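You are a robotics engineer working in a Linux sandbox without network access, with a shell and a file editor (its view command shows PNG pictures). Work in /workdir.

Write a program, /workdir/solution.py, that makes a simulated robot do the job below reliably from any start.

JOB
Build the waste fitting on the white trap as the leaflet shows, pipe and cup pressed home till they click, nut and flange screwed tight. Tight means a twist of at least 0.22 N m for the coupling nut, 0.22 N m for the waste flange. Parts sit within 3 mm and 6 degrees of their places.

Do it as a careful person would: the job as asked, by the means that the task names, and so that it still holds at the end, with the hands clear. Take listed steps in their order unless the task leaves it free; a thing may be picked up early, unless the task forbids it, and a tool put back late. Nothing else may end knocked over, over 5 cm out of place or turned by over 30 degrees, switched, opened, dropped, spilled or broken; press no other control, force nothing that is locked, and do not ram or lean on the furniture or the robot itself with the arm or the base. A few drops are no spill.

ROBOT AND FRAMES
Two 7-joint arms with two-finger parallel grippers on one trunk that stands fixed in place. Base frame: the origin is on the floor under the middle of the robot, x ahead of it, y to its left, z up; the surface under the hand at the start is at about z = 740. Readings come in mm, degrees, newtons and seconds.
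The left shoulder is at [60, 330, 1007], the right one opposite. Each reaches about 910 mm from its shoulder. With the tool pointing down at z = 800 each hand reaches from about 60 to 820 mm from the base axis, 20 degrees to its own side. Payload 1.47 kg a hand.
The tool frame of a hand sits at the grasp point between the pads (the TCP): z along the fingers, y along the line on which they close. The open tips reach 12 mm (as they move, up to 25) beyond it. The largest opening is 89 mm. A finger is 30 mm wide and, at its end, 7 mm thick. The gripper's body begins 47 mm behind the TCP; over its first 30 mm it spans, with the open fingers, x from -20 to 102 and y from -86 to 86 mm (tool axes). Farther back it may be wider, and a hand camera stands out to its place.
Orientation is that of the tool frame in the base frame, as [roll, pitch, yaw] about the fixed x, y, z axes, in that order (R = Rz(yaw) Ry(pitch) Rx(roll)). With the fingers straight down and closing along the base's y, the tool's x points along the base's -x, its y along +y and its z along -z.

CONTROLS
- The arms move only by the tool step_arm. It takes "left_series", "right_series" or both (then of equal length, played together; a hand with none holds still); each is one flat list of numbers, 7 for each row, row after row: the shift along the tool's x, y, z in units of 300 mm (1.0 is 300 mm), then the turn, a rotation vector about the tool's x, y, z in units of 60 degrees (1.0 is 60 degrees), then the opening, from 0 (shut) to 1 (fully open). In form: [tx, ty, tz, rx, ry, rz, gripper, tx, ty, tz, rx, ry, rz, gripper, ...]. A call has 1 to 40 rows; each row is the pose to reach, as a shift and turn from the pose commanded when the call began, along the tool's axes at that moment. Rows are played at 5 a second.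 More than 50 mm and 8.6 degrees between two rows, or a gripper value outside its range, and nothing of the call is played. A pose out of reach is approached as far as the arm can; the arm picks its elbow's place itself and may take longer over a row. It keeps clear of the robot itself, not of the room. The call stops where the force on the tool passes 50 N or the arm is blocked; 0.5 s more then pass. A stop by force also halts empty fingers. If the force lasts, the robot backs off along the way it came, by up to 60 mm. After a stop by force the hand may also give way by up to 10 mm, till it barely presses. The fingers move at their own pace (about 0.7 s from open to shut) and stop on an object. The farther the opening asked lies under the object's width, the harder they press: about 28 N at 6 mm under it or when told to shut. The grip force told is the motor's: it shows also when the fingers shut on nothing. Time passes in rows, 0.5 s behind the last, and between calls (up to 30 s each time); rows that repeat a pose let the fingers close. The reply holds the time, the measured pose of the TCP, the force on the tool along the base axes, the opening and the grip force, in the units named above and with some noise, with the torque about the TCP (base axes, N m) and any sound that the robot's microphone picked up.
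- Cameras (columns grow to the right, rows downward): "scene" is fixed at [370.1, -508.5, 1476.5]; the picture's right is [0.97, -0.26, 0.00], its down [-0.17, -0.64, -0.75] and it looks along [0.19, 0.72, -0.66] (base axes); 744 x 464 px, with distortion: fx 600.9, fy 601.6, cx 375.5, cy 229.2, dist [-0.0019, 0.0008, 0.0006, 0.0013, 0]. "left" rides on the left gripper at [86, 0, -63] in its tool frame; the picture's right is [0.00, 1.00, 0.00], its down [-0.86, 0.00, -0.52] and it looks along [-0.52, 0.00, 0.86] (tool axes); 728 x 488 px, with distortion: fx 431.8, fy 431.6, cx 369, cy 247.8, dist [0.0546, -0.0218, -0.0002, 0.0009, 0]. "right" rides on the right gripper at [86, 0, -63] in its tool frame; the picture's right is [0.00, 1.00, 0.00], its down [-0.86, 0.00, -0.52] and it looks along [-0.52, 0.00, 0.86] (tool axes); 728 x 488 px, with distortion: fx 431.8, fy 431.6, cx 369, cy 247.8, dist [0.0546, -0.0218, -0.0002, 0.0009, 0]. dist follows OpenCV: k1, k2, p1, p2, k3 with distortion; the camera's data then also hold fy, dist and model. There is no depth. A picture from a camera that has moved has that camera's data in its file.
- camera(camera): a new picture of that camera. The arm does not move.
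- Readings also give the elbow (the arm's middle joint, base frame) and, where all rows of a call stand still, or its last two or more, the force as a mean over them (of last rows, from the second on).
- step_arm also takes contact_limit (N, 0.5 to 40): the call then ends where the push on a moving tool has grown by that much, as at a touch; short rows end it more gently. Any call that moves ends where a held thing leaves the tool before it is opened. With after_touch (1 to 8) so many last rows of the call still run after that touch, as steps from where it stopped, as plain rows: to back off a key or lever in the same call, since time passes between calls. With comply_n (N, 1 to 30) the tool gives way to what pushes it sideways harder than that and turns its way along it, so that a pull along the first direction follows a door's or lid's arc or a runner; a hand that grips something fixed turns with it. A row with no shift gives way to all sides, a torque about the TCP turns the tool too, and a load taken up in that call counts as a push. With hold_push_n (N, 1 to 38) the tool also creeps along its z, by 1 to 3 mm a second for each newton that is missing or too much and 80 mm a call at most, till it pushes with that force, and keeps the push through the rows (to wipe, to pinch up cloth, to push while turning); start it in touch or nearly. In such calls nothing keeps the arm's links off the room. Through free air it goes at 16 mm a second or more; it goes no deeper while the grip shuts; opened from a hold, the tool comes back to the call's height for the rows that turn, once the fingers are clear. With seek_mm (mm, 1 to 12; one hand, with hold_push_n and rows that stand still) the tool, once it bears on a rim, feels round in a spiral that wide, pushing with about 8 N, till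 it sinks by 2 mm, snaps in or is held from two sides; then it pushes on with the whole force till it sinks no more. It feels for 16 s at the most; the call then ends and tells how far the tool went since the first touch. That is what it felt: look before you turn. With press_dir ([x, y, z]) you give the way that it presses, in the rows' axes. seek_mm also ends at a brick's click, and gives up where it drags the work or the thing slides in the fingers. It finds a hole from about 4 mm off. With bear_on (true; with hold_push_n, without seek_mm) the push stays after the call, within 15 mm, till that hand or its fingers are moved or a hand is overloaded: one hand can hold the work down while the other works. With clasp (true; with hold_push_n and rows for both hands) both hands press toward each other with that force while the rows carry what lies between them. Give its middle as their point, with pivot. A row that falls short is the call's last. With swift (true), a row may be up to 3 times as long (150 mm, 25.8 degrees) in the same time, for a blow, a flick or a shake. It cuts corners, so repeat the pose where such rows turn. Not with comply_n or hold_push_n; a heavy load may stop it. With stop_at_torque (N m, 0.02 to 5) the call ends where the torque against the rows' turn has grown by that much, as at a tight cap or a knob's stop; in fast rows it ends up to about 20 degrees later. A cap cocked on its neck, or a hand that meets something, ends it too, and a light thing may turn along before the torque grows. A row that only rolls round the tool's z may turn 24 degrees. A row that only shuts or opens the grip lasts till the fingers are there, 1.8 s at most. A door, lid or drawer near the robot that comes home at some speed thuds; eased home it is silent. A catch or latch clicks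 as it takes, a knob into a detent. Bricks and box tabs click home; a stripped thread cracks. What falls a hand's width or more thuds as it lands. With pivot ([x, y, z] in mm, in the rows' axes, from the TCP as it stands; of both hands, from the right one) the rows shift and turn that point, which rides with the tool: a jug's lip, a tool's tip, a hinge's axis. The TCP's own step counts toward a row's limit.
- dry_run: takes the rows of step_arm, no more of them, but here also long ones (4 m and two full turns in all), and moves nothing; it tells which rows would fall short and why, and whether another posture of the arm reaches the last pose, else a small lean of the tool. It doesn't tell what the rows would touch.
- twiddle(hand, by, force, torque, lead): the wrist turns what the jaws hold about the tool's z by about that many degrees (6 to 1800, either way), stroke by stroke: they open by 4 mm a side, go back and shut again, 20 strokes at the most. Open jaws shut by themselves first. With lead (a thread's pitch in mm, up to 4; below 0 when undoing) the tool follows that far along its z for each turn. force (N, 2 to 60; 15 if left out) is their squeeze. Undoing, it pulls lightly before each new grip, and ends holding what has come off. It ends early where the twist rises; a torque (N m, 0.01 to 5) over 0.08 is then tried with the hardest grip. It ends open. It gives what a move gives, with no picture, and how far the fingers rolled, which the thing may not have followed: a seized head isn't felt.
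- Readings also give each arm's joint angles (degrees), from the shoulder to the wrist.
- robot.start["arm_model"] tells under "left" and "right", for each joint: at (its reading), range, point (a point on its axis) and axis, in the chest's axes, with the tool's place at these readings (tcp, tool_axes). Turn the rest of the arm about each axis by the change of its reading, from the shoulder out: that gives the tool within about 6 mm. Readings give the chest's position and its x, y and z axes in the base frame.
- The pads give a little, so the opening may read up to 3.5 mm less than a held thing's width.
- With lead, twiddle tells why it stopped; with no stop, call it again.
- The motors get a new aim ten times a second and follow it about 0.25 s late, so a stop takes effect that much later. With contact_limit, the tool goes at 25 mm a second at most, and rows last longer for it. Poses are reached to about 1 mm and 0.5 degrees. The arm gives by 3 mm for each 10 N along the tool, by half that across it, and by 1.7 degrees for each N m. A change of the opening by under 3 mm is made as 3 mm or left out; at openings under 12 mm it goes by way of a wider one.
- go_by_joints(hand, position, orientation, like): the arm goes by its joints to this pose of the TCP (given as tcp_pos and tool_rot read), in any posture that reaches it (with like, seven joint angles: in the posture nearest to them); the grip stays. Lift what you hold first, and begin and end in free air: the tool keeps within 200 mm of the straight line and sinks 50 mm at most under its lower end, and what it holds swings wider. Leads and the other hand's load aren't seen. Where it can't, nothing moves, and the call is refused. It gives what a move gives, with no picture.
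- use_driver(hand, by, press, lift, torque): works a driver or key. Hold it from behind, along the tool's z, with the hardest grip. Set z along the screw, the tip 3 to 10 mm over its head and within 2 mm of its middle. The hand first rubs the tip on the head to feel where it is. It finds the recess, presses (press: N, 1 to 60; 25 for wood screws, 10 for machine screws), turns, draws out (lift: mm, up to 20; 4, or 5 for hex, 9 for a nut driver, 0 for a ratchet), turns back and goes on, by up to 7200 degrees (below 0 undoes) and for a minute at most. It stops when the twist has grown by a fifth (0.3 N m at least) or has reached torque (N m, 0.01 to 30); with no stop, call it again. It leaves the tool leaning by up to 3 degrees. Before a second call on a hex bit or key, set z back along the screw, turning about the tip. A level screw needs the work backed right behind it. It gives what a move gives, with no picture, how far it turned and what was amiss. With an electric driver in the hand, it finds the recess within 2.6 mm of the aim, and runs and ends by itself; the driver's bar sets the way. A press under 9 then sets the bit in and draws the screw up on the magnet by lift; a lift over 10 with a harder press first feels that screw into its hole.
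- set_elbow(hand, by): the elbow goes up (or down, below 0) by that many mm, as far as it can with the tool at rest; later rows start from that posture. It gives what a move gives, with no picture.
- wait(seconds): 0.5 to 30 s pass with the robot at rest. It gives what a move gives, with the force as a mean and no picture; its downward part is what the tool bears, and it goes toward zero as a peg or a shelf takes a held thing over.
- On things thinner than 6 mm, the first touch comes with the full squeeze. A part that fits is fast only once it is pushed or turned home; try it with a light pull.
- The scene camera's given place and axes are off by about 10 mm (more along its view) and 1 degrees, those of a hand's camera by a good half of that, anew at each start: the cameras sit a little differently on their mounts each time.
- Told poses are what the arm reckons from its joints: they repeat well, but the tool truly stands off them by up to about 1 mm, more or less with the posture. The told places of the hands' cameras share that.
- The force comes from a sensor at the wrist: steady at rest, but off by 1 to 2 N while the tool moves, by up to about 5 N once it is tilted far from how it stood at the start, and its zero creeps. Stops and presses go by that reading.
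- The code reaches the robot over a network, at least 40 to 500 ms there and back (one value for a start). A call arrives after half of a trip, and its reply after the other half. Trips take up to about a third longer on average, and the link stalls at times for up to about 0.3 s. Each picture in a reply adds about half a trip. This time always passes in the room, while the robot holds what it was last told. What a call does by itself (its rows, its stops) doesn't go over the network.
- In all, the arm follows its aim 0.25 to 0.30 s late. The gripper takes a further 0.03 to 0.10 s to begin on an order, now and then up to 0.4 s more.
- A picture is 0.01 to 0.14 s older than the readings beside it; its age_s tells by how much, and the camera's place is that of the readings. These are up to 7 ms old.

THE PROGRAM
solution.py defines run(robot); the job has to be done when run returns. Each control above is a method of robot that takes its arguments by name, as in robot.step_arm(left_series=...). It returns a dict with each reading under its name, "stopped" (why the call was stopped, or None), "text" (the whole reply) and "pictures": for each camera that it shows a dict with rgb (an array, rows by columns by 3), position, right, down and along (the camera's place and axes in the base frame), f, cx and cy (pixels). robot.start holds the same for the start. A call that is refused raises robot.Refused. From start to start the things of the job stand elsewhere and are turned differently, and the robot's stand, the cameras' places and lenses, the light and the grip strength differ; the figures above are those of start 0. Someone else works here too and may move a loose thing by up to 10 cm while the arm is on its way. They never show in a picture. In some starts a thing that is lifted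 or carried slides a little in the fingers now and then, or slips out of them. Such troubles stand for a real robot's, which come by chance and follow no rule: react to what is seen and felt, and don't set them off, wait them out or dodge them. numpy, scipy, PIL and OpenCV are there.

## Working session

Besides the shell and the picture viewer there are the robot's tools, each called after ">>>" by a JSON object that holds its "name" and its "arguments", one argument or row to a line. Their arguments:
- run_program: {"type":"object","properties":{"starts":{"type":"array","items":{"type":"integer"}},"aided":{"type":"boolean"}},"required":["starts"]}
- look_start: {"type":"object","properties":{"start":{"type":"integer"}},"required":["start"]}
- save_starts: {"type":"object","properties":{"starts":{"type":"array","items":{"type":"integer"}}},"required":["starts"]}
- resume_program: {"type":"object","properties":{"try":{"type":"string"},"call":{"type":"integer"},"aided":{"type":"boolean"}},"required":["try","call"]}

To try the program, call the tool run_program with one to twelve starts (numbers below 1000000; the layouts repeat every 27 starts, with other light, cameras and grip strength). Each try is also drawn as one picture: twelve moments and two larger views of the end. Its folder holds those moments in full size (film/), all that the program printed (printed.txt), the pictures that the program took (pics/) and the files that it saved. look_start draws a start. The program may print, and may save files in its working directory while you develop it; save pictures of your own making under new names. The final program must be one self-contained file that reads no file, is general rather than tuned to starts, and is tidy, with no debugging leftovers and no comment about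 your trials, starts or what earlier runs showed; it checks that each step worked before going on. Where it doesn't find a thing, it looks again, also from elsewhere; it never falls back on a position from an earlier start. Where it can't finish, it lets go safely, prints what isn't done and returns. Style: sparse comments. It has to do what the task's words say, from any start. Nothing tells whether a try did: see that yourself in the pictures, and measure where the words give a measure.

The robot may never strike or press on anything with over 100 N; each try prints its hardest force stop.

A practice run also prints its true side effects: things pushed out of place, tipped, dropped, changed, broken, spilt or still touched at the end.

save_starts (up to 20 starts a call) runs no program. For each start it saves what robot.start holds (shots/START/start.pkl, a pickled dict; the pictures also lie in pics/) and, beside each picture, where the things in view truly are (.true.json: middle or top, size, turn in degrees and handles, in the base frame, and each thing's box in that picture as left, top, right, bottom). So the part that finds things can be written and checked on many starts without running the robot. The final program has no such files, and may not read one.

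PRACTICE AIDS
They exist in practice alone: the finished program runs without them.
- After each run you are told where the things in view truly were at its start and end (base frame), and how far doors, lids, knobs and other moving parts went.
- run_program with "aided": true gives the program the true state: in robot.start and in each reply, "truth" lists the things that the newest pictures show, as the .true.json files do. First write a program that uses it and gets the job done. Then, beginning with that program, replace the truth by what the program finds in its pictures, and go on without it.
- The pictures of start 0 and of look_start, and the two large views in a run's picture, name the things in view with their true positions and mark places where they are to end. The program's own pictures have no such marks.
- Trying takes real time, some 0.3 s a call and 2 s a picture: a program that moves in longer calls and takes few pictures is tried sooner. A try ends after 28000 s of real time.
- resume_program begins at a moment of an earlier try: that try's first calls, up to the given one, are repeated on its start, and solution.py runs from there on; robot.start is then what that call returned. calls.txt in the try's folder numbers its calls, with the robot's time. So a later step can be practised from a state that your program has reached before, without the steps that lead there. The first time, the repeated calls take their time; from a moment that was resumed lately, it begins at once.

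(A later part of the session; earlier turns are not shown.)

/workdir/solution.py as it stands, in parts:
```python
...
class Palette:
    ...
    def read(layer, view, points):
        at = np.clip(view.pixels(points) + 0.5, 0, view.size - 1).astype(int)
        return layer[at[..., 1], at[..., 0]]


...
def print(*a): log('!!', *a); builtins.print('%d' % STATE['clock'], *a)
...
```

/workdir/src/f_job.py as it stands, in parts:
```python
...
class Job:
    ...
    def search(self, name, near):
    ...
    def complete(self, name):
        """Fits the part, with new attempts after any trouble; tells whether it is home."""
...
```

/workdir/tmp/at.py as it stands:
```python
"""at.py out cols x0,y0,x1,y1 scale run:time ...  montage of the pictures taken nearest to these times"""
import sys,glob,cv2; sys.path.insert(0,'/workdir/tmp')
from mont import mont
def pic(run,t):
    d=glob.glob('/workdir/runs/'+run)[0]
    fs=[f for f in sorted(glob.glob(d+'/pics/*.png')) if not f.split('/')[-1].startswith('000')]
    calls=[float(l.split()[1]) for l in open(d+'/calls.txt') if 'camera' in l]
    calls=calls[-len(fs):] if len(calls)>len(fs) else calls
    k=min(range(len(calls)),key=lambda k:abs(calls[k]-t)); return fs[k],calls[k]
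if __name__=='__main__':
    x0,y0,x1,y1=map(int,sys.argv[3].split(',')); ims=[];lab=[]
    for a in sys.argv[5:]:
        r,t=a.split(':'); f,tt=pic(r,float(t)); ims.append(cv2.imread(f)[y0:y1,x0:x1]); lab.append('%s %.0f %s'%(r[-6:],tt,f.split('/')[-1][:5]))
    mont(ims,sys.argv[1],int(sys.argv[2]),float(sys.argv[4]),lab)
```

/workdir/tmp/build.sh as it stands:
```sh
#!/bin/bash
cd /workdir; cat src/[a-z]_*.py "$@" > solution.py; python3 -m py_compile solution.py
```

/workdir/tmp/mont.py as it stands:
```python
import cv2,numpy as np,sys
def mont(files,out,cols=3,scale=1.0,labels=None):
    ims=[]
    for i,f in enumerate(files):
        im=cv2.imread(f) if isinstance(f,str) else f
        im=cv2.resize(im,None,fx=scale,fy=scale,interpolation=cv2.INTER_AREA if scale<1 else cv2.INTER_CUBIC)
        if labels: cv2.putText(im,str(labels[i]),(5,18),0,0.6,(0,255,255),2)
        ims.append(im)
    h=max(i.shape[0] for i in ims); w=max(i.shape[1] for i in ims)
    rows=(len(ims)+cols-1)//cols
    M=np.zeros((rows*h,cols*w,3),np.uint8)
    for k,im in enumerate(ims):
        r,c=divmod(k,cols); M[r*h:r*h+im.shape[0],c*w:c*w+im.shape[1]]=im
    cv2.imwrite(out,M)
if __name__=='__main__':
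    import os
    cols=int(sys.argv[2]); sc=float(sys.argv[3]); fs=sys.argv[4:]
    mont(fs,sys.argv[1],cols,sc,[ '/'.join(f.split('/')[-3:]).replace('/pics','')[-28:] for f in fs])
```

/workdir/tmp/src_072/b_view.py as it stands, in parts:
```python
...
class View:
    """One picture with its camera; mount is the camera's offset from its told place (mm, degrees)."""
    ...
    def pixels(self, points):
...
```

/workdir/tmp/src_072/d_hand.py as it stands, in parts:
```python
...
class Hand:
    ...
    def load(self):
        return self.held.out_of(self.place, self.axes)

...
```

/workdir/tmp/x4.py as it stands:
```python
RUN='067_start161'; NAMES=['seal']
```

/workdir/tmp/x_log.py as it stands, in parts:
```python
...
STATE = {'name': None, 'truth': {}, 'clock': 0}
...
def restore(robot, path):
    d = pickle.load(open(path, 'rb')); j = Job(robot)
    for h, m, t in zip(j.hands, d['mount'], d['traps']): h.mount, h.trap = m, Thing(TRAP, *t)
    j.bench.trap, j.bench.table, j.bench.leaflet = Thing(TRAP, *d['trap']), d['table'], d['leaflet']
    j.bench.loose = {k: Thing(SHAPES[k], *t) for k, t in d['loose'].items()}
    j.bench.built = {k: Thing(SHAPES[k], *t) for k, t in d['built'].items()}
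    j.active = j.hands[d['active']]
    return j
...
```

View /workdir/tmp/m.png

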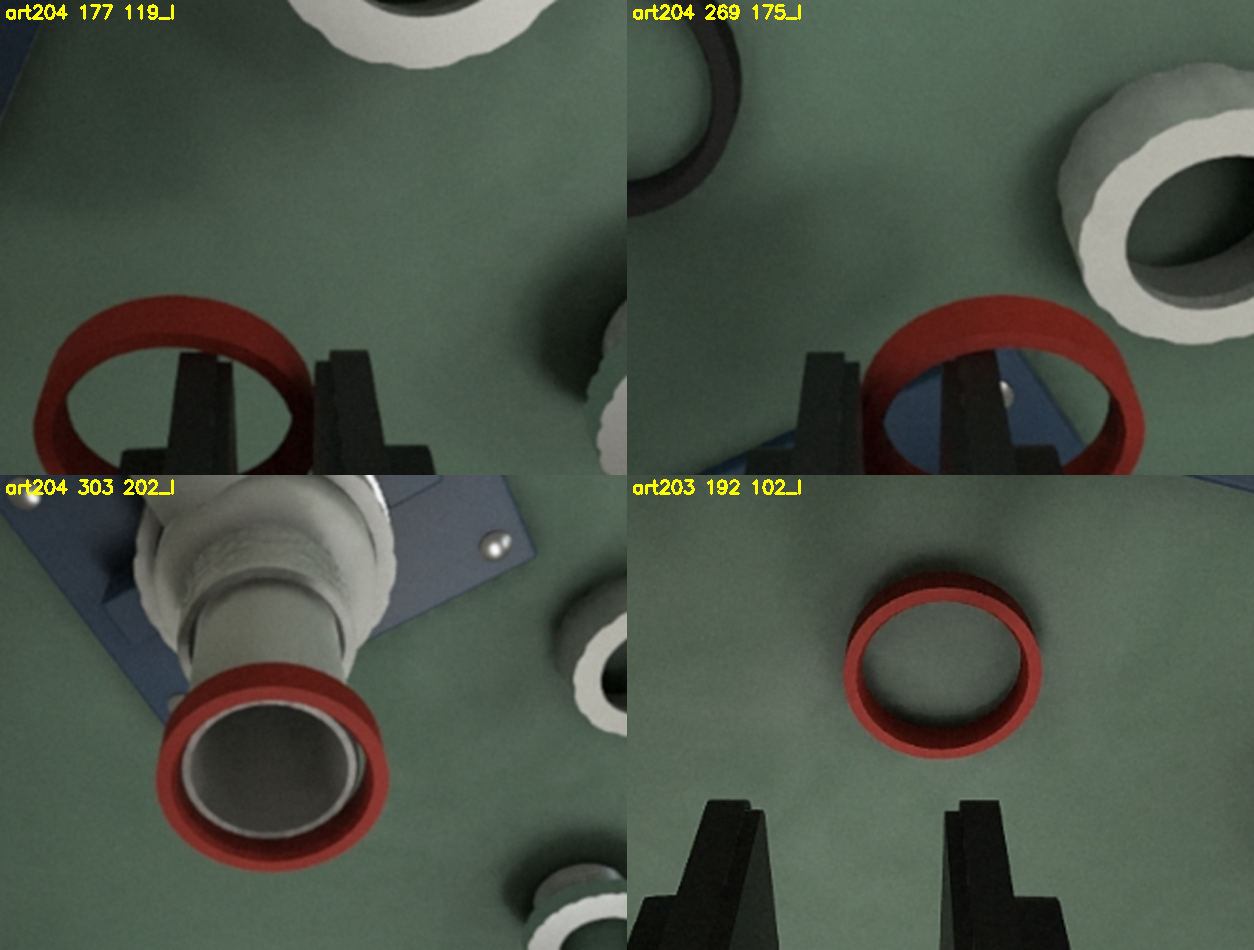

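View /workdir/tmp/v.png

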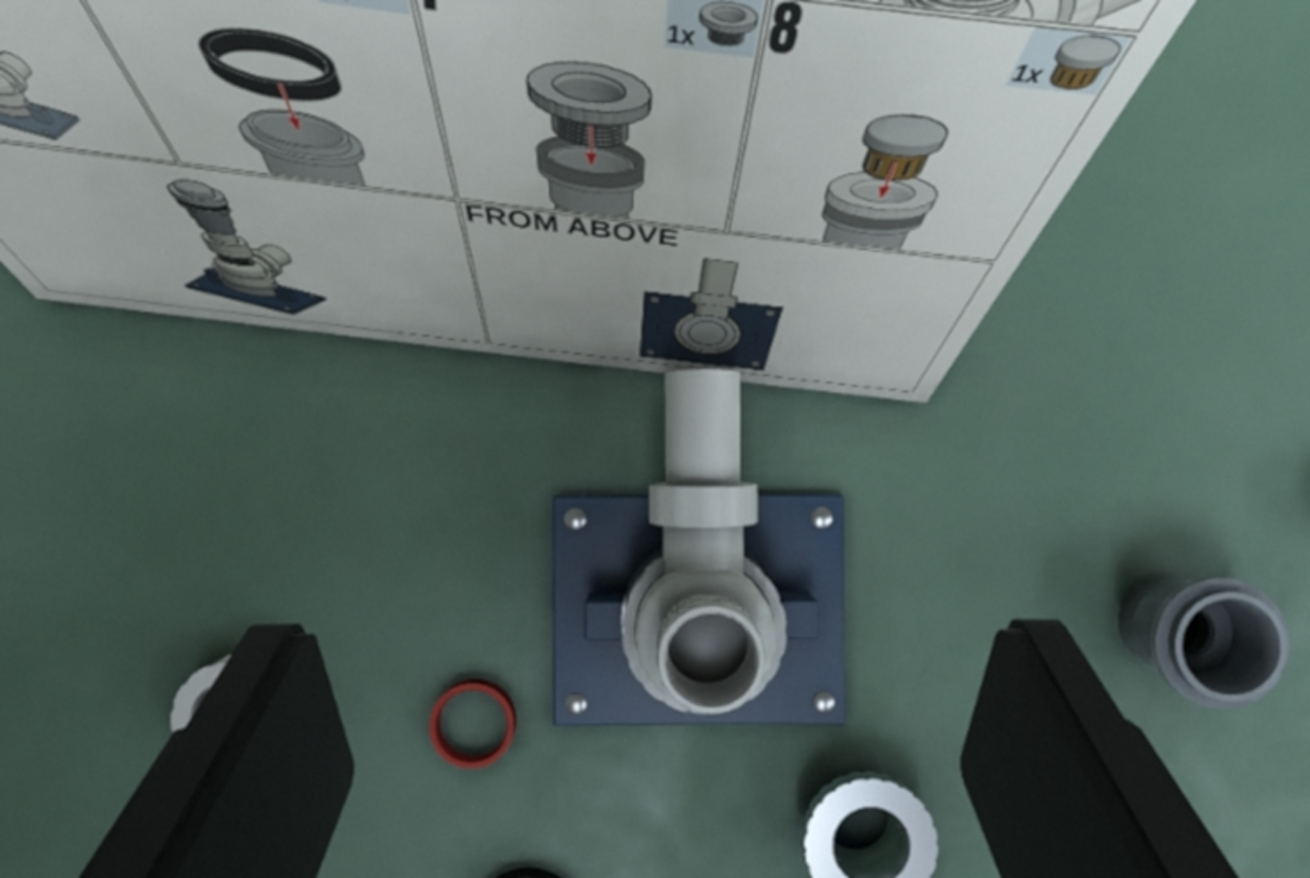

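```bash
cd /workdir; tmp/build.sh; cp -r src tmp/src_074; cp solution.py tmp/solution_final1.py; wc -l solution.py; awk 'length>120' solution.py; python3 -m pyflakes solution.py 2>&1 | head; grep -n -E "open\(|pickle|truth|import |print\(|#" solution.py | cut -c1-150; python3 - <<'E'
import ast,collections,re
src=open('/workdir/solution.py').read(); t=ast.parse(src)
names=[n.name for n in ast.walk(t) if isinstance(n,(ast.FunctionDef,ast.ClassDef))]+[x.id for n in t.body if isinstance(n,ast.Assign) for x in ast.walk(n.targets[0]) if isinstance(x,ast.Name)]
print('unused:',[n for n in names if len(re.findall(r'\b'+n+r'\b',src))<2])
E
```

```text
1633 solution.py
python3.13: No module named pyflakes
2:from collections import namedtuple
3:from itertools import product
5:import cv2
6:import numpy as np
7:from scipy.optimize import linear_sum_assignment
8:from scipy.spatial.transform import Rotation
23:# ---------------------------------------------------------------- geometry
221:# ---------------------------------------------------------------- pictures
406:# ---------------------------------------------------------------- the bench
686:# ---------------------------------------------------------------- arms
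901:# ---------------------------------------------------------------- planning
915:# grip, stem: how the part is taken, and how when it stands on its head.
916:# meets, enters, rests, home: its foot's height over the table where it meets the stack, where it is past every
917:# rim, where it is let go, and when it is seated. press: the opening at which the finger tips bear on its top.
928:RING_LEANS = {"seal": (0,), "gasket": (0, 9)}  # a finger that leans more wedges itself in the ring
977:                place[2] -= 15 * abs(axes[2, 0])  # both corners of a leaning finger have to be inside the ring
1097:# ---------------------------------------------------------------- the job
1114:    # ------------------------------------------------------------ moving
1141:    # ------------------------------------------------------------ looking
1265:                if name != "plug":  # fastening puts the other parts to the test
1275:    # ------------------------------------------------------------ handling
1319:        # A ring jams on the finger inside it; twisting to and fro as the jaws open frees it.
1442:            # What has entered and binds is pushed on; lifting it would pull the stack apart.
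1536:    # ------------------------------------------------------------ the steps
1597:                print(f"{name}: {trouble}")
1612:        if self.bench.leaflet is None:  # the hands have not yet left their height
1621:                print(f"letting go: {trouble}")
1631:        print(f"stopped: {trouble}")
1633:    print("not fitted: " + ", ".join(left) if left else "the waste fitting is built")
unused: ['run']
```

>>> {"name": "run_program", "arguments": {
  "starts": [1000,1002,1004,1006,1008,1010,1012,1014,1016,1018,1020,1022]
}}

```text
start 1000: the program ran to its end; ended at 808 s after 412 calls; force stops 0; side effects: none; picture: runs/075_start1000/film.png
truly, at the start (base frame, mm): pipe seal middle [470.0, 196.0, 744.0], turned -40.0 degrees; waste gasket middle [766.0, 97.0, 744.0], turned 134.0 degrees; basin plug middle [656.0, -135.0, 755.0], turned -79.0 degrees; tail pipe middle [711.0, 269.0, 756.0], turned 3.0 degrees; coupling nut middle [573.0, -83.0, 751.0], turned -146.0 degrees; waste cup middle [482.0, 90.0, 762.0], turned 125.0 degrees; waste flange middle [642.0, -266.0, 754.0], turned -38.0 degrees
truly, at the end (base frame, mm): waste gasket middle [650.0, 49.0, 908.0], turned -149.0 degrees; basin plug middle [651.0, 50.0, 916.0], turned -96.0 degrees; tail pipe middle [650.0, 50.0, 842.0], turned -120.0 degrees; coupling nut middle [650.0, 50.0, 833.0], turned -139.0 degrees; waste cup middle [650.0, 50.0, 886.0], turned 122.0 degrees; waste flange middle [650.0, 50.0, 906.0], turned -18.0 degrees
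cup: it is no longer where it was
plug: it slipped out of the fingers
plug: it slipped out of the fingers
the waste fitting is built

start 1002: the program ran to its end; ended at 709 s after 388 calls; force stops 0; side effects: none; picture: runs/075_start1002/film.png
truly, at the start (base frame, mm): pipe seal middle [567.0, 204.0, 744.0], turned -78.0 degrees; waste gasket middle [456.0, 156.0, 744.0], turned -104.0 degrees; basin plug middle [471.0, -227.0, 755.0], turned 19.0 degrees; tail pipe middle [740.0, 253.0, 756.0], turned -152.0 degrees; coupling nut middle [482.0, 2.0, 751.0], turned 27.0 degrees; waste cup middle [703.0, -38.0, 762.0], turned -126.0 degrees; waste flange middle [676.0, -137.0, 754.0], turned 118.0 degrees
truly, at the end (base frame, mm): waste gasket middle [601.0, 50.0, 908.0], turned -99.0 degrees; basin plug middle [600.0, 51.0, 916.0], turned 51.0 degrees; tail pipe middle [600.0, 50.0, 842.0], turned -106.0 degrees; coupling nut middle [600.0, 50.0, 833.0], turned 28.0 degrees; waste cup middle [600.0, 50.0, 886.0], turned -121.0 degrees; waste flange middle [600.0, 50.0, 906.0], turned 125.0 degrees
the waste fitting is built

start 1004: the program ran to its end; ended at 705 s after 354 calls; force stops 0; side effects: none; picture: runs/075_start1004/film.png
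truly, at the start (base frame, mm): pipe seal middle [529.0, 21.0, 744.0], turned -159.0 degrees; waste gasket middle [589.0, -108.0, 744.0], turned -75.0 degrees; basin plug middle [693.0, -213.0, 755.0], turned 36.0 degrees; tail pipe middle [539.0, 245.0, 756.0], turned 52.0 degrees; coupling nut middle [747.0, 205.0, 751.0], turned -152.0 degrees; waste cup middle [666.0, 229.0, 762.0], turned -79.0 degrees; waste flange middle [499.0, 105.0, 754.0], turned 140.0 degrees
truly, at the end (base frame, mm): waste gasket middle [650.0, 50.0, 908.0], turned -60.0 degrees; basin plug middle [650.0, 50.0, 916.0], turned 53.0 degrees; tail pipe middle [650.0, 50.0, 842.0], turned 133.0 degrees; coupling nut middle [650.0, 50.0, 833.0], turned -160.0 degrees; waste cup middle [650.0, 50.0, 886.0], turned -95.0 degrees; waste flange middle [650.0, 50.0, 906.0], turned 135.0 degrees
the waste fitting is built

start 1006: the program ran to its end; ended at 725 s after 366 calls; force stops 0; side effects: none; picture: runs/075_start1006/film.png
truly, at the start (base frame, mm): pipe seal middle [538.0, -33.0, 744.0], turned 121.0 degrees; waste gasket middle [443.0, 113.0, 744.0], turned 151.0 degrees; basin plug middle [552.0, -147.0, 755.0], turned -155.0 degrees; tail pipe middle [526.0, 138.0, 756.0], turned 55.0 degrees; coupling nut middle [499.0, 380.0, 751.0], turned 77.0 degrees; waste cup middle [529.0, -239.0, 762.0], turned 150.0 degrees; waste flange middle [680.0, -66.0, 754.0], turned -9.0 degrees
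truly, at the end (base frame, mm): waste gasket middle [601.0, 100.0, 908.0], turned 165.0 degrees; basin plug middle [600.0, 100.0, 916.0], turned -134.0 degrees; tail pipe middle [600.0, 100.0, 842.0], turned -103.0 degrees; coupling nut middle [600.0, 100.0, 833.0], turned 48.0 degrees; waste cup middle [600.0, 100.0, 886.0], turned 166.0 degrees; waste flange middle [600.0, 100.0, 906.0], turned -14.0 degrees
gasket: it is no longer where it was
the waste fitting is built

start 1008: the program ran to its end; ended at 812 s after 436 calls; force stops 0; side effects: none; picture: runs/075_start1008/film.png
truly, at the start (base frame, mm): pipe seal middle [565.0, 356.0, 744.0], turned 87.0 degrees; waste gasket middle [700.0, -106.0, 744.0], turned -52.0 degrees; basin plug middle [490.0, 125.0, 755.0], turned 58.0 degrees; tail pipe middle [720.0, 298.0, 756.0], turned -120.0 degrees; coupling nut middle [688.0, 451.0, 751.0], turned 95.0 degrees; waste cup middle [728.0, -8.0, 762.0], turned -27.0 degrees; waste flange middle [609.0, -40.0, 754.0], turned 107.0 degrees
truly, at the end (base frame, mm): waste gasket middle [601.0, 150.0, 908.0], turned -56.0 degrees; basin plug middle [600.0, 150.0, 916.0], turned 84.0 degrees; tail pipe middle [600.0, 150.0, 842.0], turned 62.0 degrees; coupling nut middle [600.0, 150.0, 833.0], turned 50.0 degrees; waste cup middle [600.0, 150.0, 886.0], turned -10.0 degrees; waste flange middle [600.0, 150.0, 906.0], turned 100.0 degrees
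pipe: it is no longer where it was
gasket: it slipped out of the fingers
the waste fitting is built

start 1010: the program ran to its end; ended at 692 s after 366 calls; force stops 0; side effects: none; picture: runs/075_start1010/film.png
truly, at the start (base frame, mm): pipe seal middle [523.0, 154.0, 744.0], turned 135.0 degrees; waste gasket middle [475.0, -94.0, 744.0], turned 36.0 degrees; basin plug middle [624.0, -327.0, 755.0], turned -119.0 degrees; tail pipe middle [469.0, 24.0, 756.0], turned -129.0 degrees; coupling nut middle [560.0, 249.0, 751.0], turned -132.0 degrees; waste cup middle [664.0, 74.0, 762.0], turned 165.0 degrees; waste flange middle [706.0, -259.0, 754.0], turned -68.0 degrees
truly, at the end (base frame, mm): waste gasket middle [600.0, -50.0, 908.0], turned 41.0 degrees; basin plug middle [600.0, -50.0, 916.0], turned -95.0 degrees; tail pipe middle [600.0, -50.0, 842.0], turned 60.0 degrees; coupling nut middle [600.0, -50.0, 833.0], turned -153.0 degrees; waste cup middle [600.0, -50.0, 886.0], turned 167.0 degrees; waste flange middle [600.0, -50.0, 906.0], turned -80.0 degrees
the waste fitting is built

start 1012: the program ran to its end; ended at 783 s after 393 calls; force stops 0; side effects: none; picture: runs/075_start1012/film.png
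truly, at the start (base frame, mm): pipe seal middle [455.0, 342.0, 744.0], turned 70.0 degrees; waste gasket middle [519.0, -9.0, 744.0], turned -168.0 degrees; basin plug middle [577.0, -182.0, 755.0], turned 87.0 degrees; tail pipe middle [757.0, 410.0, 756.0], turned -56.0 degrees; coupling nut middle [677.0, 300.0, 751.0], turned -116.0 degrees; waste cup middle [563.0, 245.0, 762.0], turned 139.0 degrees; waste flange middle [672.0, -42.0, 754.0], turned 155.0 degrees
truly, at the end (base frame, mm): waste gasket middle [601.0, 100.0, 908.0], turned -168.0 degrees; tail pipe middle [600.0, 100.0, 842.0], turned 60.0 degrees; coupling nut middle [600.0, 100.0, 833.0], turned -139.0 degrees; waste cup middle [600.0, 100.0, 886.0], turned 134.0 degrees; waste flange middle [600.0, 100.0, 906.0], turned 157.0 degrees
gasket: it slipped out of the fingers
the waste fitting is built

start 1014: the program ran to its end; ended at 327 s after 172 calls; force stops 0; side effects: none; picture: runs/075_start1014/film.png
truly, at the start (base frame, mm): pipe seal middle [552.0, -9.0, 744.0], turned -93.0 degrees; waste gasket middle [634.0, -167.0, 744.0], turned 172.0 degrees; basin plug middle [673.0, -285.0, 755.0], turned 38.0 degrees; tail pipe middle [747.0, 221.0, 756.0], turned -139.0 degrees; coupling nut middle [550.0, -82.0, 751.0], turned -116.0 degrees; waste cup middle [684.0, 138.0, 762.0], turned -172.0 degrees; waste flange middle [439.0, -32.0, 754.0], turned -65.0 degrees
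truly, at the end (base frame, mm): pipe seal middle [550.0, -55.0, 758.0], turned -40.0 degrees; waste gasket middle [634.0, -167.0, 744.0], turned 172.0 degrees; basin plug middle [673.0, -285.0, 755.0], turned 38.0 degrees; tail pipe middle [650.0, 0.0, 842.0], turned 73.0 degrees; coupling nut middle [550.0, -83.0, 751.0], turned -116.0 degrees; waste cup middle [684.0, 138.0, 762.0], turned -172.0 degrees; waste flange middle [439.0, -32.0, 754.0], turned -65.0 degrees
seal: it slipped out of the fingers
seal: it is not to be found
not fitted: seal, nut, cup, gasket, flange, plug

start 1016: the program ran to its end; ended at 770 s after 409 calls; force stops 0; side effects: none; picture: runs/075_start1016/film.png
truly, at the start (base frame, mm): pipe seal middle [485.0, 70.0, 744.0], turned 94.0 degrees; waste gasket middle [391.0, -205.0, 744.0], turned -110.0 degrees; basin plug middle [761.0, -301.0, 755.0], turned -52.0 degrees; tail pipe middle [476.0, 226.0, 756.0], turned 159.0 degrees; coupling nut middle [526.0, -122.0, 751.0], turned -108.0 degrees; waste cup middle [669.0, 214.0, 762.0], turned -155.0 degrees; waste flange middle [624.0, -138.0, 754.0], turned 152.0 degrees
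truly, at the end (base frame, mm): waste gasket middle [600.0, 50.0, 908.0], turned -97.0 degrees; basin plug middle [600.0, 50.0, 916.0], turned -16.0 degrees; tail pipe middle [600.0, 50.0, 842.0], turned -60.0 degrees; coupling nut middle [600.0, 50.0, 833.0], turned -97.0 degrees; waste cup middle [600.0, 50.0, 886.0], turned -173.0 degrees; waste flange middle [600.0, 50.0, 906.0], turned 152.0 degrees
nut: it is no longer where it was
gasket: it does not sit on the stack
the waste fitting is built

start 1018: the program ran to its end; ended at 840 s after 408 calls; force stops 0; side effects: none; picture: runs/075_start1018/film.png
truly, at the start (base frame, mm): pipe seal middle [699.0, 278.0, 744.0], turned -10.0 degrees; waste gasket middle [647.0, -377.0, 744.0], turned -159.0 degrees; basin plug middle [720.0, -181.0, 755.0], turned 150.0 degrees; tail pipe middle [519.0, 152.0, 756.0], turned 142.0 degrees; coupling nut middle [695.0, 168.0, 751.0], turned -79.0 degrees; waste cup middle [552.0, -354.0, 762.0], turned -71.0 degrees; waste flange middle [409.0, -101.0, 754.0], turned 89.0 degrees
truly, at the end (base frame, mm): waste gasket middle [650.0, 0.0, 908.0], turned -169.0 degrees; basin plug middle [650.0, 0.0, 916.0], turned 165.0 degrees; tail pipe middle [650.0, 0.0, 842.0], turned 75.0 degrees; coupling nut middle [650.0, 0.0, 833.0], turned -94.0 degrees; waste cup middle [650.0, 0.0, 886.0], turned -34.0 degrees; waste flange middle [650.0, 0.0, 906.0], turned -76.0 degrees
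gasket: it is no longer where it was
gasket: it does not show in the fingers
flange: it does not show in the fingers
flange: it slipped out of the fingers
the waste fitting is built

start 1020: the program ran to its end; ended at 1101 s after 590 calls; force stops 0; side effects: none; picture: runs/075_start1020/film.png
truly, at the start (base frame, mm): pipe seal middle [697.0, 284.0, 744.0], turned 131.0 degrees; waste gasket middle [384.0, -55.0, 744.0], turned -158.0 degrees; basin plug middle [622.0, -216.0, 755.0], turned -82.0 degrees; tail pipe middle [478.0, 4.0, 756.0], turned 144.0 degrees; coupling nut middle [655.0, 182.0, 751.0], turned -22.0 degrees; waste cup middle [620.0, -345.0, 762.0], turned 100.0 degrees; waste flange middle [683.0, -92.0, 754.0], turned 33.0 degrees
truly, at the end (base frame, mm): waste gasket middle [601.0, 50.0, 908.0], turned -174.0 degrees; basin plug middle [600.0, 49.0, 916.0], turned 21.0 degrees; tail pipe middle [600.0, 50.0, 842.0], turned -58.0 degrees; coupling nut middle [600.0, 50.0, 833.0], turned -51.0 degrees; waste cup middle [600.0, 50.0, 886.0], turned 142.0 degrees; waste flange middle [600.0, 50.0, 906.0], turned 63.0 degrees
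pipe: it is no longer where it was
seal: it does not slide home
plug: it slipped out of the fingers
plug: there is no free way for the hand
plug: it is no longer where it was
plug: the hand met something on its way
plug: there is no free way for the hand
plug: the fingers did not get it
plug: the fingers did not get it
the waste fitting is built

start 1022: the program ran to its end; ended at 791 s after 397 calls; force stops 0; side effects: none; picture: runs/075_start1022/film.png
truly, at the start (base frame, mm): pipe seal middle [670.0, 300.0, 744.0], turned 153.0 degrees; waste gasket middle [484.0, 88.0, 744.0], turned 118.0 degrees; basin plug middle [562.0, -224.0, 755.0], turned -30.0 degrees; tail pipe middle [701.0, 157.0, 756.0], turned -134.0 degrees; coupling nut middle [495.0, -62.0, 751.0], turned -112.0 degrees; waste cup middle [647.0, -93.0, 762.0], turned 159.0 degrees; waste flange middle [659.0, -277.0, 754.0], turned -10.0 degrees
truly, at the end (base frame, mm): pipe seal middle [600.0, 50.0, 836.0], turned 127.0 degrees; waste gasket middle [600.0, 50.0, 908.0], turned 117.0 degrees; basin plug middle [600.0, 50.0, 916.0], turned -16.0 degrees; tail pipe middle [600.0, 50.0, 842.0], turned -108.0 degrees; coupling nut middle [600.0, 50.0, 833.0], turned -90.0 degrees; waste cup middle [600.0, 50.0, 886.0], turned 171.0 degrees; waste flange middle [600.0, 50.0, 906.0], turned 14.0 degrees
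seal: it slipped out of the fingers
the waste fitting is built
```

```bash
cd /workdir; cmp solution.py tmp/solution_final1.py && echo same; grep camera runs/075_start1014/calls.txt | awk '$2>160 {printf "%s:%s ",$1,$2}'; echo; ls runs/075_start1014/pics/*.png | tail -32 | xargs -n1 basename | tr '\n' ' '
```

```text
same
84:169.4 87:180.1 89:182.9 102:196.8 108:206.7 110:210.0 113:222.8 115:227.2 117:232.3 120:241.0 122:243.2 124:246.5 126:249.5 129:254.0 131:256.3 133:259.1 135:261.4 138:272.5 140:274.7 142:277.4 144:279.8 147:285.2 149:287.6 151:290.4 153:293.3 156:299.9 158:302.9 160:306.2 162:309.2 165:314.9 167:317.9 169:321.2 171:323.6 
111_right.png 113_right.png 128_right.png 135_right.png 137_right.png 141_left.png 143_left.png 146_left.png 149_left.png 151_left.png 154_left.png 156_left.png 159_right.png 161_right.png 163_right.png 166_right.png 169_left.png 171_left.png 174_left.png 176_left.png 179_right.png 181_right.png 183_right.png 186_right.png 189_left.png 191_left.png 193_left.png 196_left.png 199_right.png 201_right.png 203_right.png 205_right.png 
```

View /workdir/runs/075_start1014/film.png

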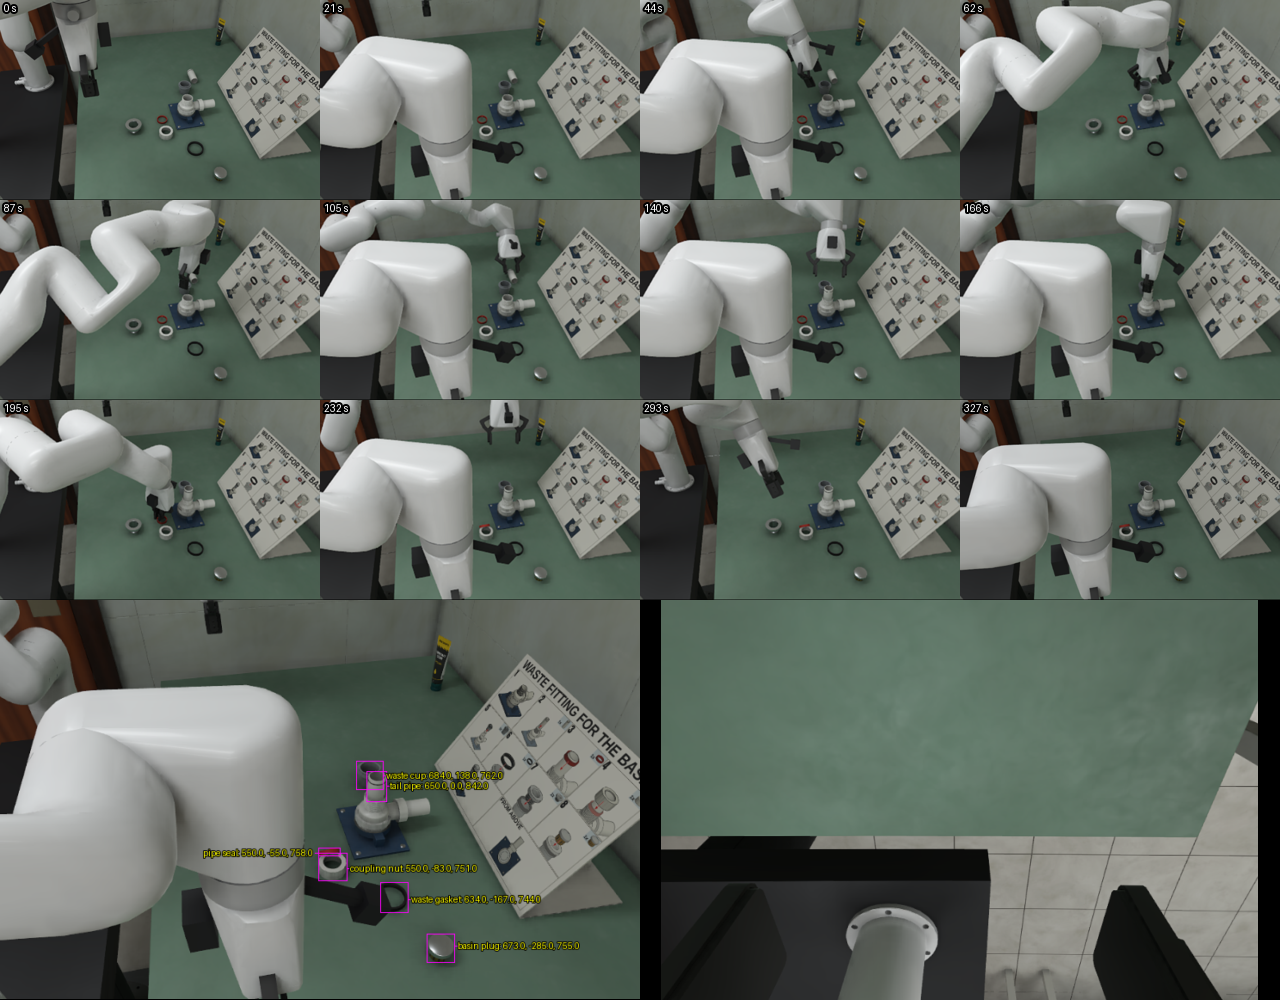

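```bash
cd /workdir/tmp; cat > t24.py <<'E'
from dev import *
from mont import mont
import json
d='/workdir/runs/075_start1014/pics/'
fs=sorted(glob.glob(d+'1[3-9]*.png'))
ims=[];lab=[]
for f in fs:
    m=json.load(open(f[:-4]+'.json')); im=cv2.imread(f)
    if 'position' not in m: print(m.keys()); break
    v=View(dict(m,rgb=im[...,::-1]))
    p=v.pixels(np.array([[550,-60,755.]]))[0]
    if (p>30).all() and (p<v.size-30).all():
        r=int(55*v.focal[0]/np.linalg.norm(v.eye-[550,-60,755])); x,y=p.astype(int)
        c=cv2.copyMakeBorder(im,200,200,200,200,0)[y+200-r:y+200+r,x+200-r:x+200+r]
        ims.append(cv2.resize(c,(250,250),interpolation=cv2.INTER_CUBIC)); lab.append(f.split('/')[-1][:5])
mont(ims[:15],'m.png',5,1.0,lab)
E
python3 t24.py; cat dev.py | head -40
```

```text
import sys,glob,time,json,pickle; sys.path.insert(0,'/workdir/tmp')
exec(''.join(open(f).read() for f in sorted(glob.glob('/workdir/src/[a-z]_*.py'))))
from cam0 import load
from mont import mont
np.set_printoptions(precision=2,suppress=True,linewidth=170)
CAM=np.array([[0,1,0],[-.8559,0,-.5172],[-.5172,0,.8559]]).T
def V(f,m=np.zeros(6),w=88.8):
    p=load(f); v=View(p,m)
    if 'scene' not in f:
        R=v.told[1]@CAM.T; v.hand=(v.told[0]-R@[86,0,-63.5],R,w)
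    return v
def TR(s):
    T={}
    for f in glob.glob(f'/workdir/shots/{s%27}/pics/*.true.json'):
        for t in json.load(open(f))['things']:
            if ' ' in t['name']: T[t['name'].split()[1]]=t
    return T
def draw(v,things,others=(),sc=1):
    im=cv2.resize(np.clip(v.image[...,::-1]*1.2,0,255).astype('u1'),None,fx=sc,fy=sc)
    for t in things:
        for p in (v.pixels(t.world(v.outline(t,others)[0]))+.5)*sc-.5: cv2.circle(im,(int(round(p[0])),int(round(p[1]))),0 if sc==1 else 1,(0,255,255),-1)
    return im
```

View /workdir/tmp/m.png

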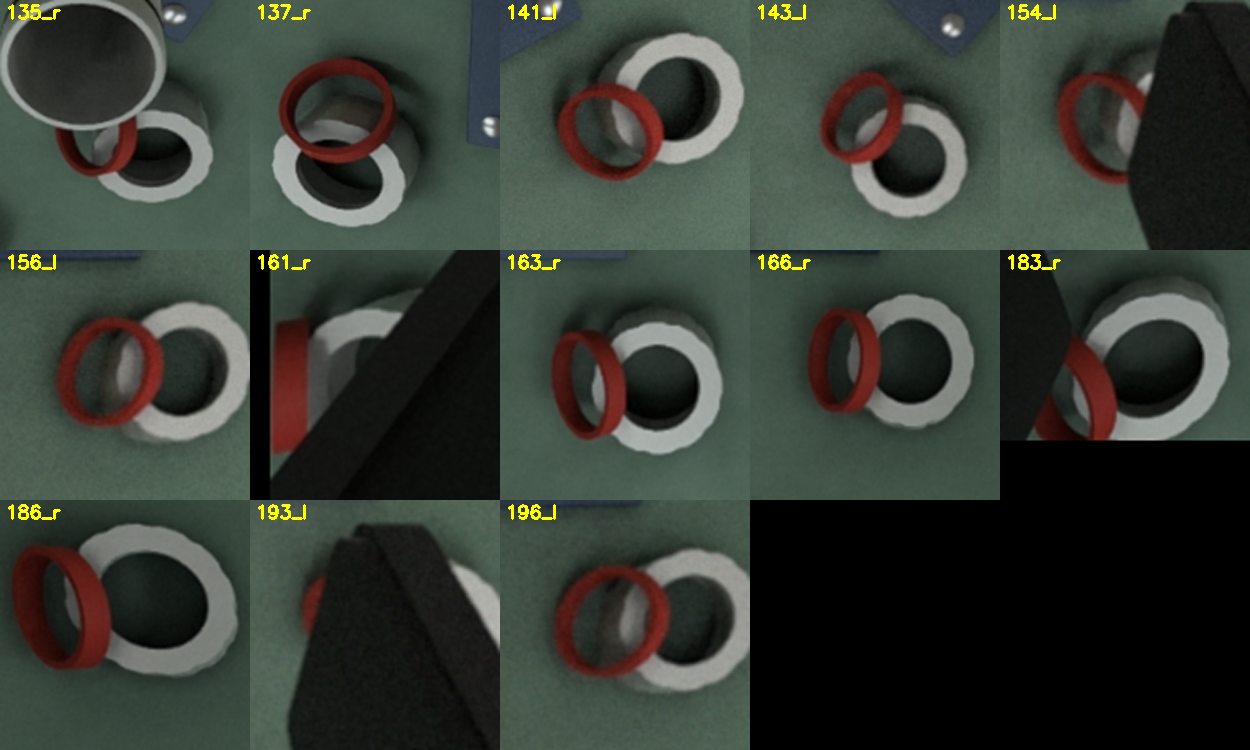

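```bash
cd /workdir; awk '$2>790 && $2<1060 {printf "%s:%d:%s ",$1,$2,substr($4,1,3)}' runs/075_start1020/calls.txt; ls runs/075_start1020/film
```

```text
427:790:ste 428:792:ste 429:793:ste 430:793:cam 431:796:ste 432:798:ste 433:799:ste 434:802:ste 435:802:cam 436:805:ste 437:805:cam 438:812:ste 439:812:cam 440:815:ste 441:815:cam 442:818:ste 443:818:cam 444:820:ste 445:820:cam 446:821:ste 447:822:ste 448:824:ste 449:826:ste 450:827:ste 451:827:cam 452:831:ste 453:833:ste 454:836:ste 455:838:ste 456:839:ste 457:842:ste 458:843:cam 459:846:ste 460:846:cam 461:851:ste 462:856:ste 463:856:cam 464:859:ste 465:859:cam 466:865:ste 467:871:ste 468:873:ste 469:873:cam 470:875:ste 471:875:cam 472:877:ste 473:882:ste 474:883:ste 475:887:ste 476:887:cam 477:890:ste 478:890:cam 479:896:ste 480:902:ste 481:903:cam 482:905:ste 483:905:cam 484:906:ste 485:907:ste 486:909:ste 487:910:ste 488:911:ste 489:912:ste 490:913:ste 491:914:ste 492:917:ste 493:924:ste 494:927:ste 495:927:cam 496:928:ste 497:930:go_ 498:933:ste 499:933:cam 500:964:ste 501:965:ste 502:966:ste 503:968:ste 504:969:ste 505:973:ste 506:974:ste 507:975:ste 508:976:ste 509:979:ste 510:979:cam 511:982:ste 512:982:cam 513:985:ste 514:985:cam 515:988:ste 516:988:cam 517:989:ste 518:990:ste 519:992:ste 520:992:ste 521:994:ste 522:996:ste 523:997:ste 524:999:ste 525:1000:cam 526:1002:ste 527:1002:cam 528:1005:ste 529:1005:cam 530:1008:ste 531:1008:cam 532:1009:ste 533:1010:ste 534:1012:ste 535:1013:ste 536:1015:ste 537:1016:ste 538:1019:ste 539:1019:cam 540:1021:ste 541:1022:cam 542:1023:ste 543:1023:cam 544:1026:ste 545:1026:cam 546:1027:ste 547:1028:ste 548:1030:ste 549:1032:ste 550:1033:ste 551:1033:cam 552:1036:ste 553:1039:ste 554:1042:ste 555:1043:ste 556:1045:ste 557:1048:ste 558:1049:cam 559:1052:ste 560:1052:cam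 561:1058:ste 00_0s.png
01_35s.png
02_60s.png
03_113s.png
04_162s.png
05_226s.png
06_283s.png
07_391s.png
08_603s.png
09_857s.png
10_965s.png
11_1101s.png
```

View /workdir/runs/075_start1020/film.png

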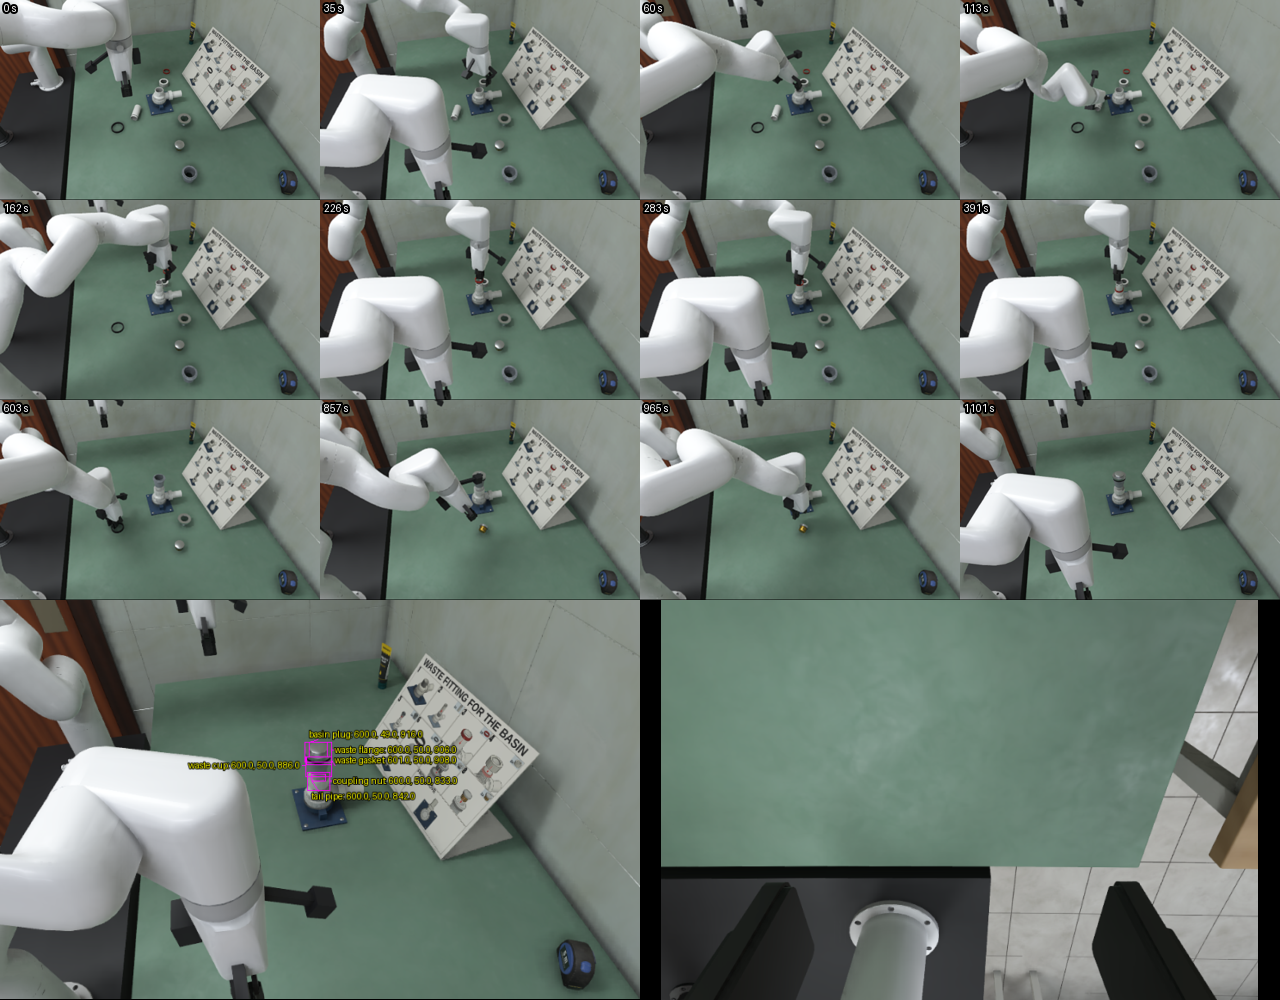

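```bash
cd /workdir; tmp/build.sh tmp/x_log.py
```

```text
(no output)
```

>>> {"name": "run_program", "arguments": {
  "starts": [1014,1020],
  "aided": true
}}

```text
start 1014: the program ran to its end; ended at 719 s after 369 calls; force stops 0; side effects: none; picture: runs/076_start1014/film.png
truly, at the start (base frame, mm): pipe seal middle [552.0, -9.0, 744.0], turned -93.0 degrees; waste gasket middle [634.0, -167.0, 744.0], turned 172.0 degrees; basin plug middle [673.0, -285.0, 755.0], turned 38.0 degrees; tail pipe middle [747.0, 221.0, 756.0], turned -139.0 degrees; coupling nut middle [550.0, -82.0, 751.0], turned -116.0 degrees; waste cup middle [684.0, 138.0, 762.0], turned -172.0 degrees; waste flange middle [439.0, -32.0, 754.0], turned -65.0 degrees
truly, at the end (base frame, mm): waste gasket middle [651.0, 0.0, 908.0], turned 164.0 degrees; basin plug middle [650.0, 0.0, 916.0], turned 68.0 degrees; tail pipe middle [650.0, 0.0, 842.0], turned 75.0 degrees; coupling nut middle [650.0, 0.0, 833.0], turned -93.0 degrees; waste cup middle [650.0, 0.0, 886.0], turned 169.0 degrees; waste flange middle [650.0, 0.0, 906.0], turned -97.0 degrees
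719 the waste fitting is built

start 1020: the program ran to its end; ended at 764 s after 409 calls; force stops 0; side effects: none; picture: runs/076_start1020/film.png
truly, at the start (base frame, mm): pipe seal middle [697.0, 284.0, 744.0], turned 131.0 degrees; waste gasket middle [384.0, -55.0, 744.0], turned -158.0 degrees; basin plug middle [622.0, -216.0, 755.0], turned -82.0 degrees; tail pipe middle [478.0, 4.0, 756.0], turned 144.0 degrees; coupling nut middle [655.0, 182.0, 751.0], turned -22.0 degrees; waste cup middle [620.0, -345.0, 762.0], turned 100.0 degrees; waste flange middle [683.0, -92.0, 754.0], turned 33.0 degrees
truly, at the end (base frame, mm): pipe seal middle [600.0, 50.0, 836.0], turned 105.0 degrees; waste gasket middle [600.0, 50.0, 908.0], turned -166.0 degrees; basin plug middle [600.0, 50.0, 916.0], turned -61.0 degrees; tail pipe middle [600.0, 50.0, 842.0], turned -61.0 degrees; coupling nut middle [600.0, 50.0, 833.0], turned -64.0 degrees; waste cup middle [600.0, 50.0, 886.0], turned 148.0 degrees; waste flange middle [600.0, 50.0, 906.0], turned 48.0 degrees
286 nut: it is no longer where it was
439 cup: it slipped out of the fingers
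764 the waste fitting is built
```

```bash
cd /workdir; cat > tmp/x_resume2.py <<'E'

def run(robot):
    j = restore(robot, '/workdir/runs/%s/state_%s.pkl' % (RUN, NAMES[0]))
    name = NAMES[0]; STATE['name'] = name
    j.active = j.hands[ACTIVE]
    j.bench.loose.pop(name, None); j.upset.add(name)
    try:
        j.search(name, np.array(NEAR))
    except Trouble as t:
        print('search', t); return
    for name in NAMES:
        if not j.complete(name): break
    builtins.print(list(j.bench.built))
E
echo "RUN='076_start1020'; NAMES=['plug']; ACTIVE=1; NEAR=[610.,-90,800]" > tmp/x4.py; tmp/build.sh tmp/x_log.py tmp/x4.py tmp/x_resume2.py; cd tmp; python3 at.py m.png 4 64,0,664,488 0.53 075_start1020:{812,815,820,827,843,846,856,859,865,873,875,887,903,905,927,933}
```

```text
(no output)
```

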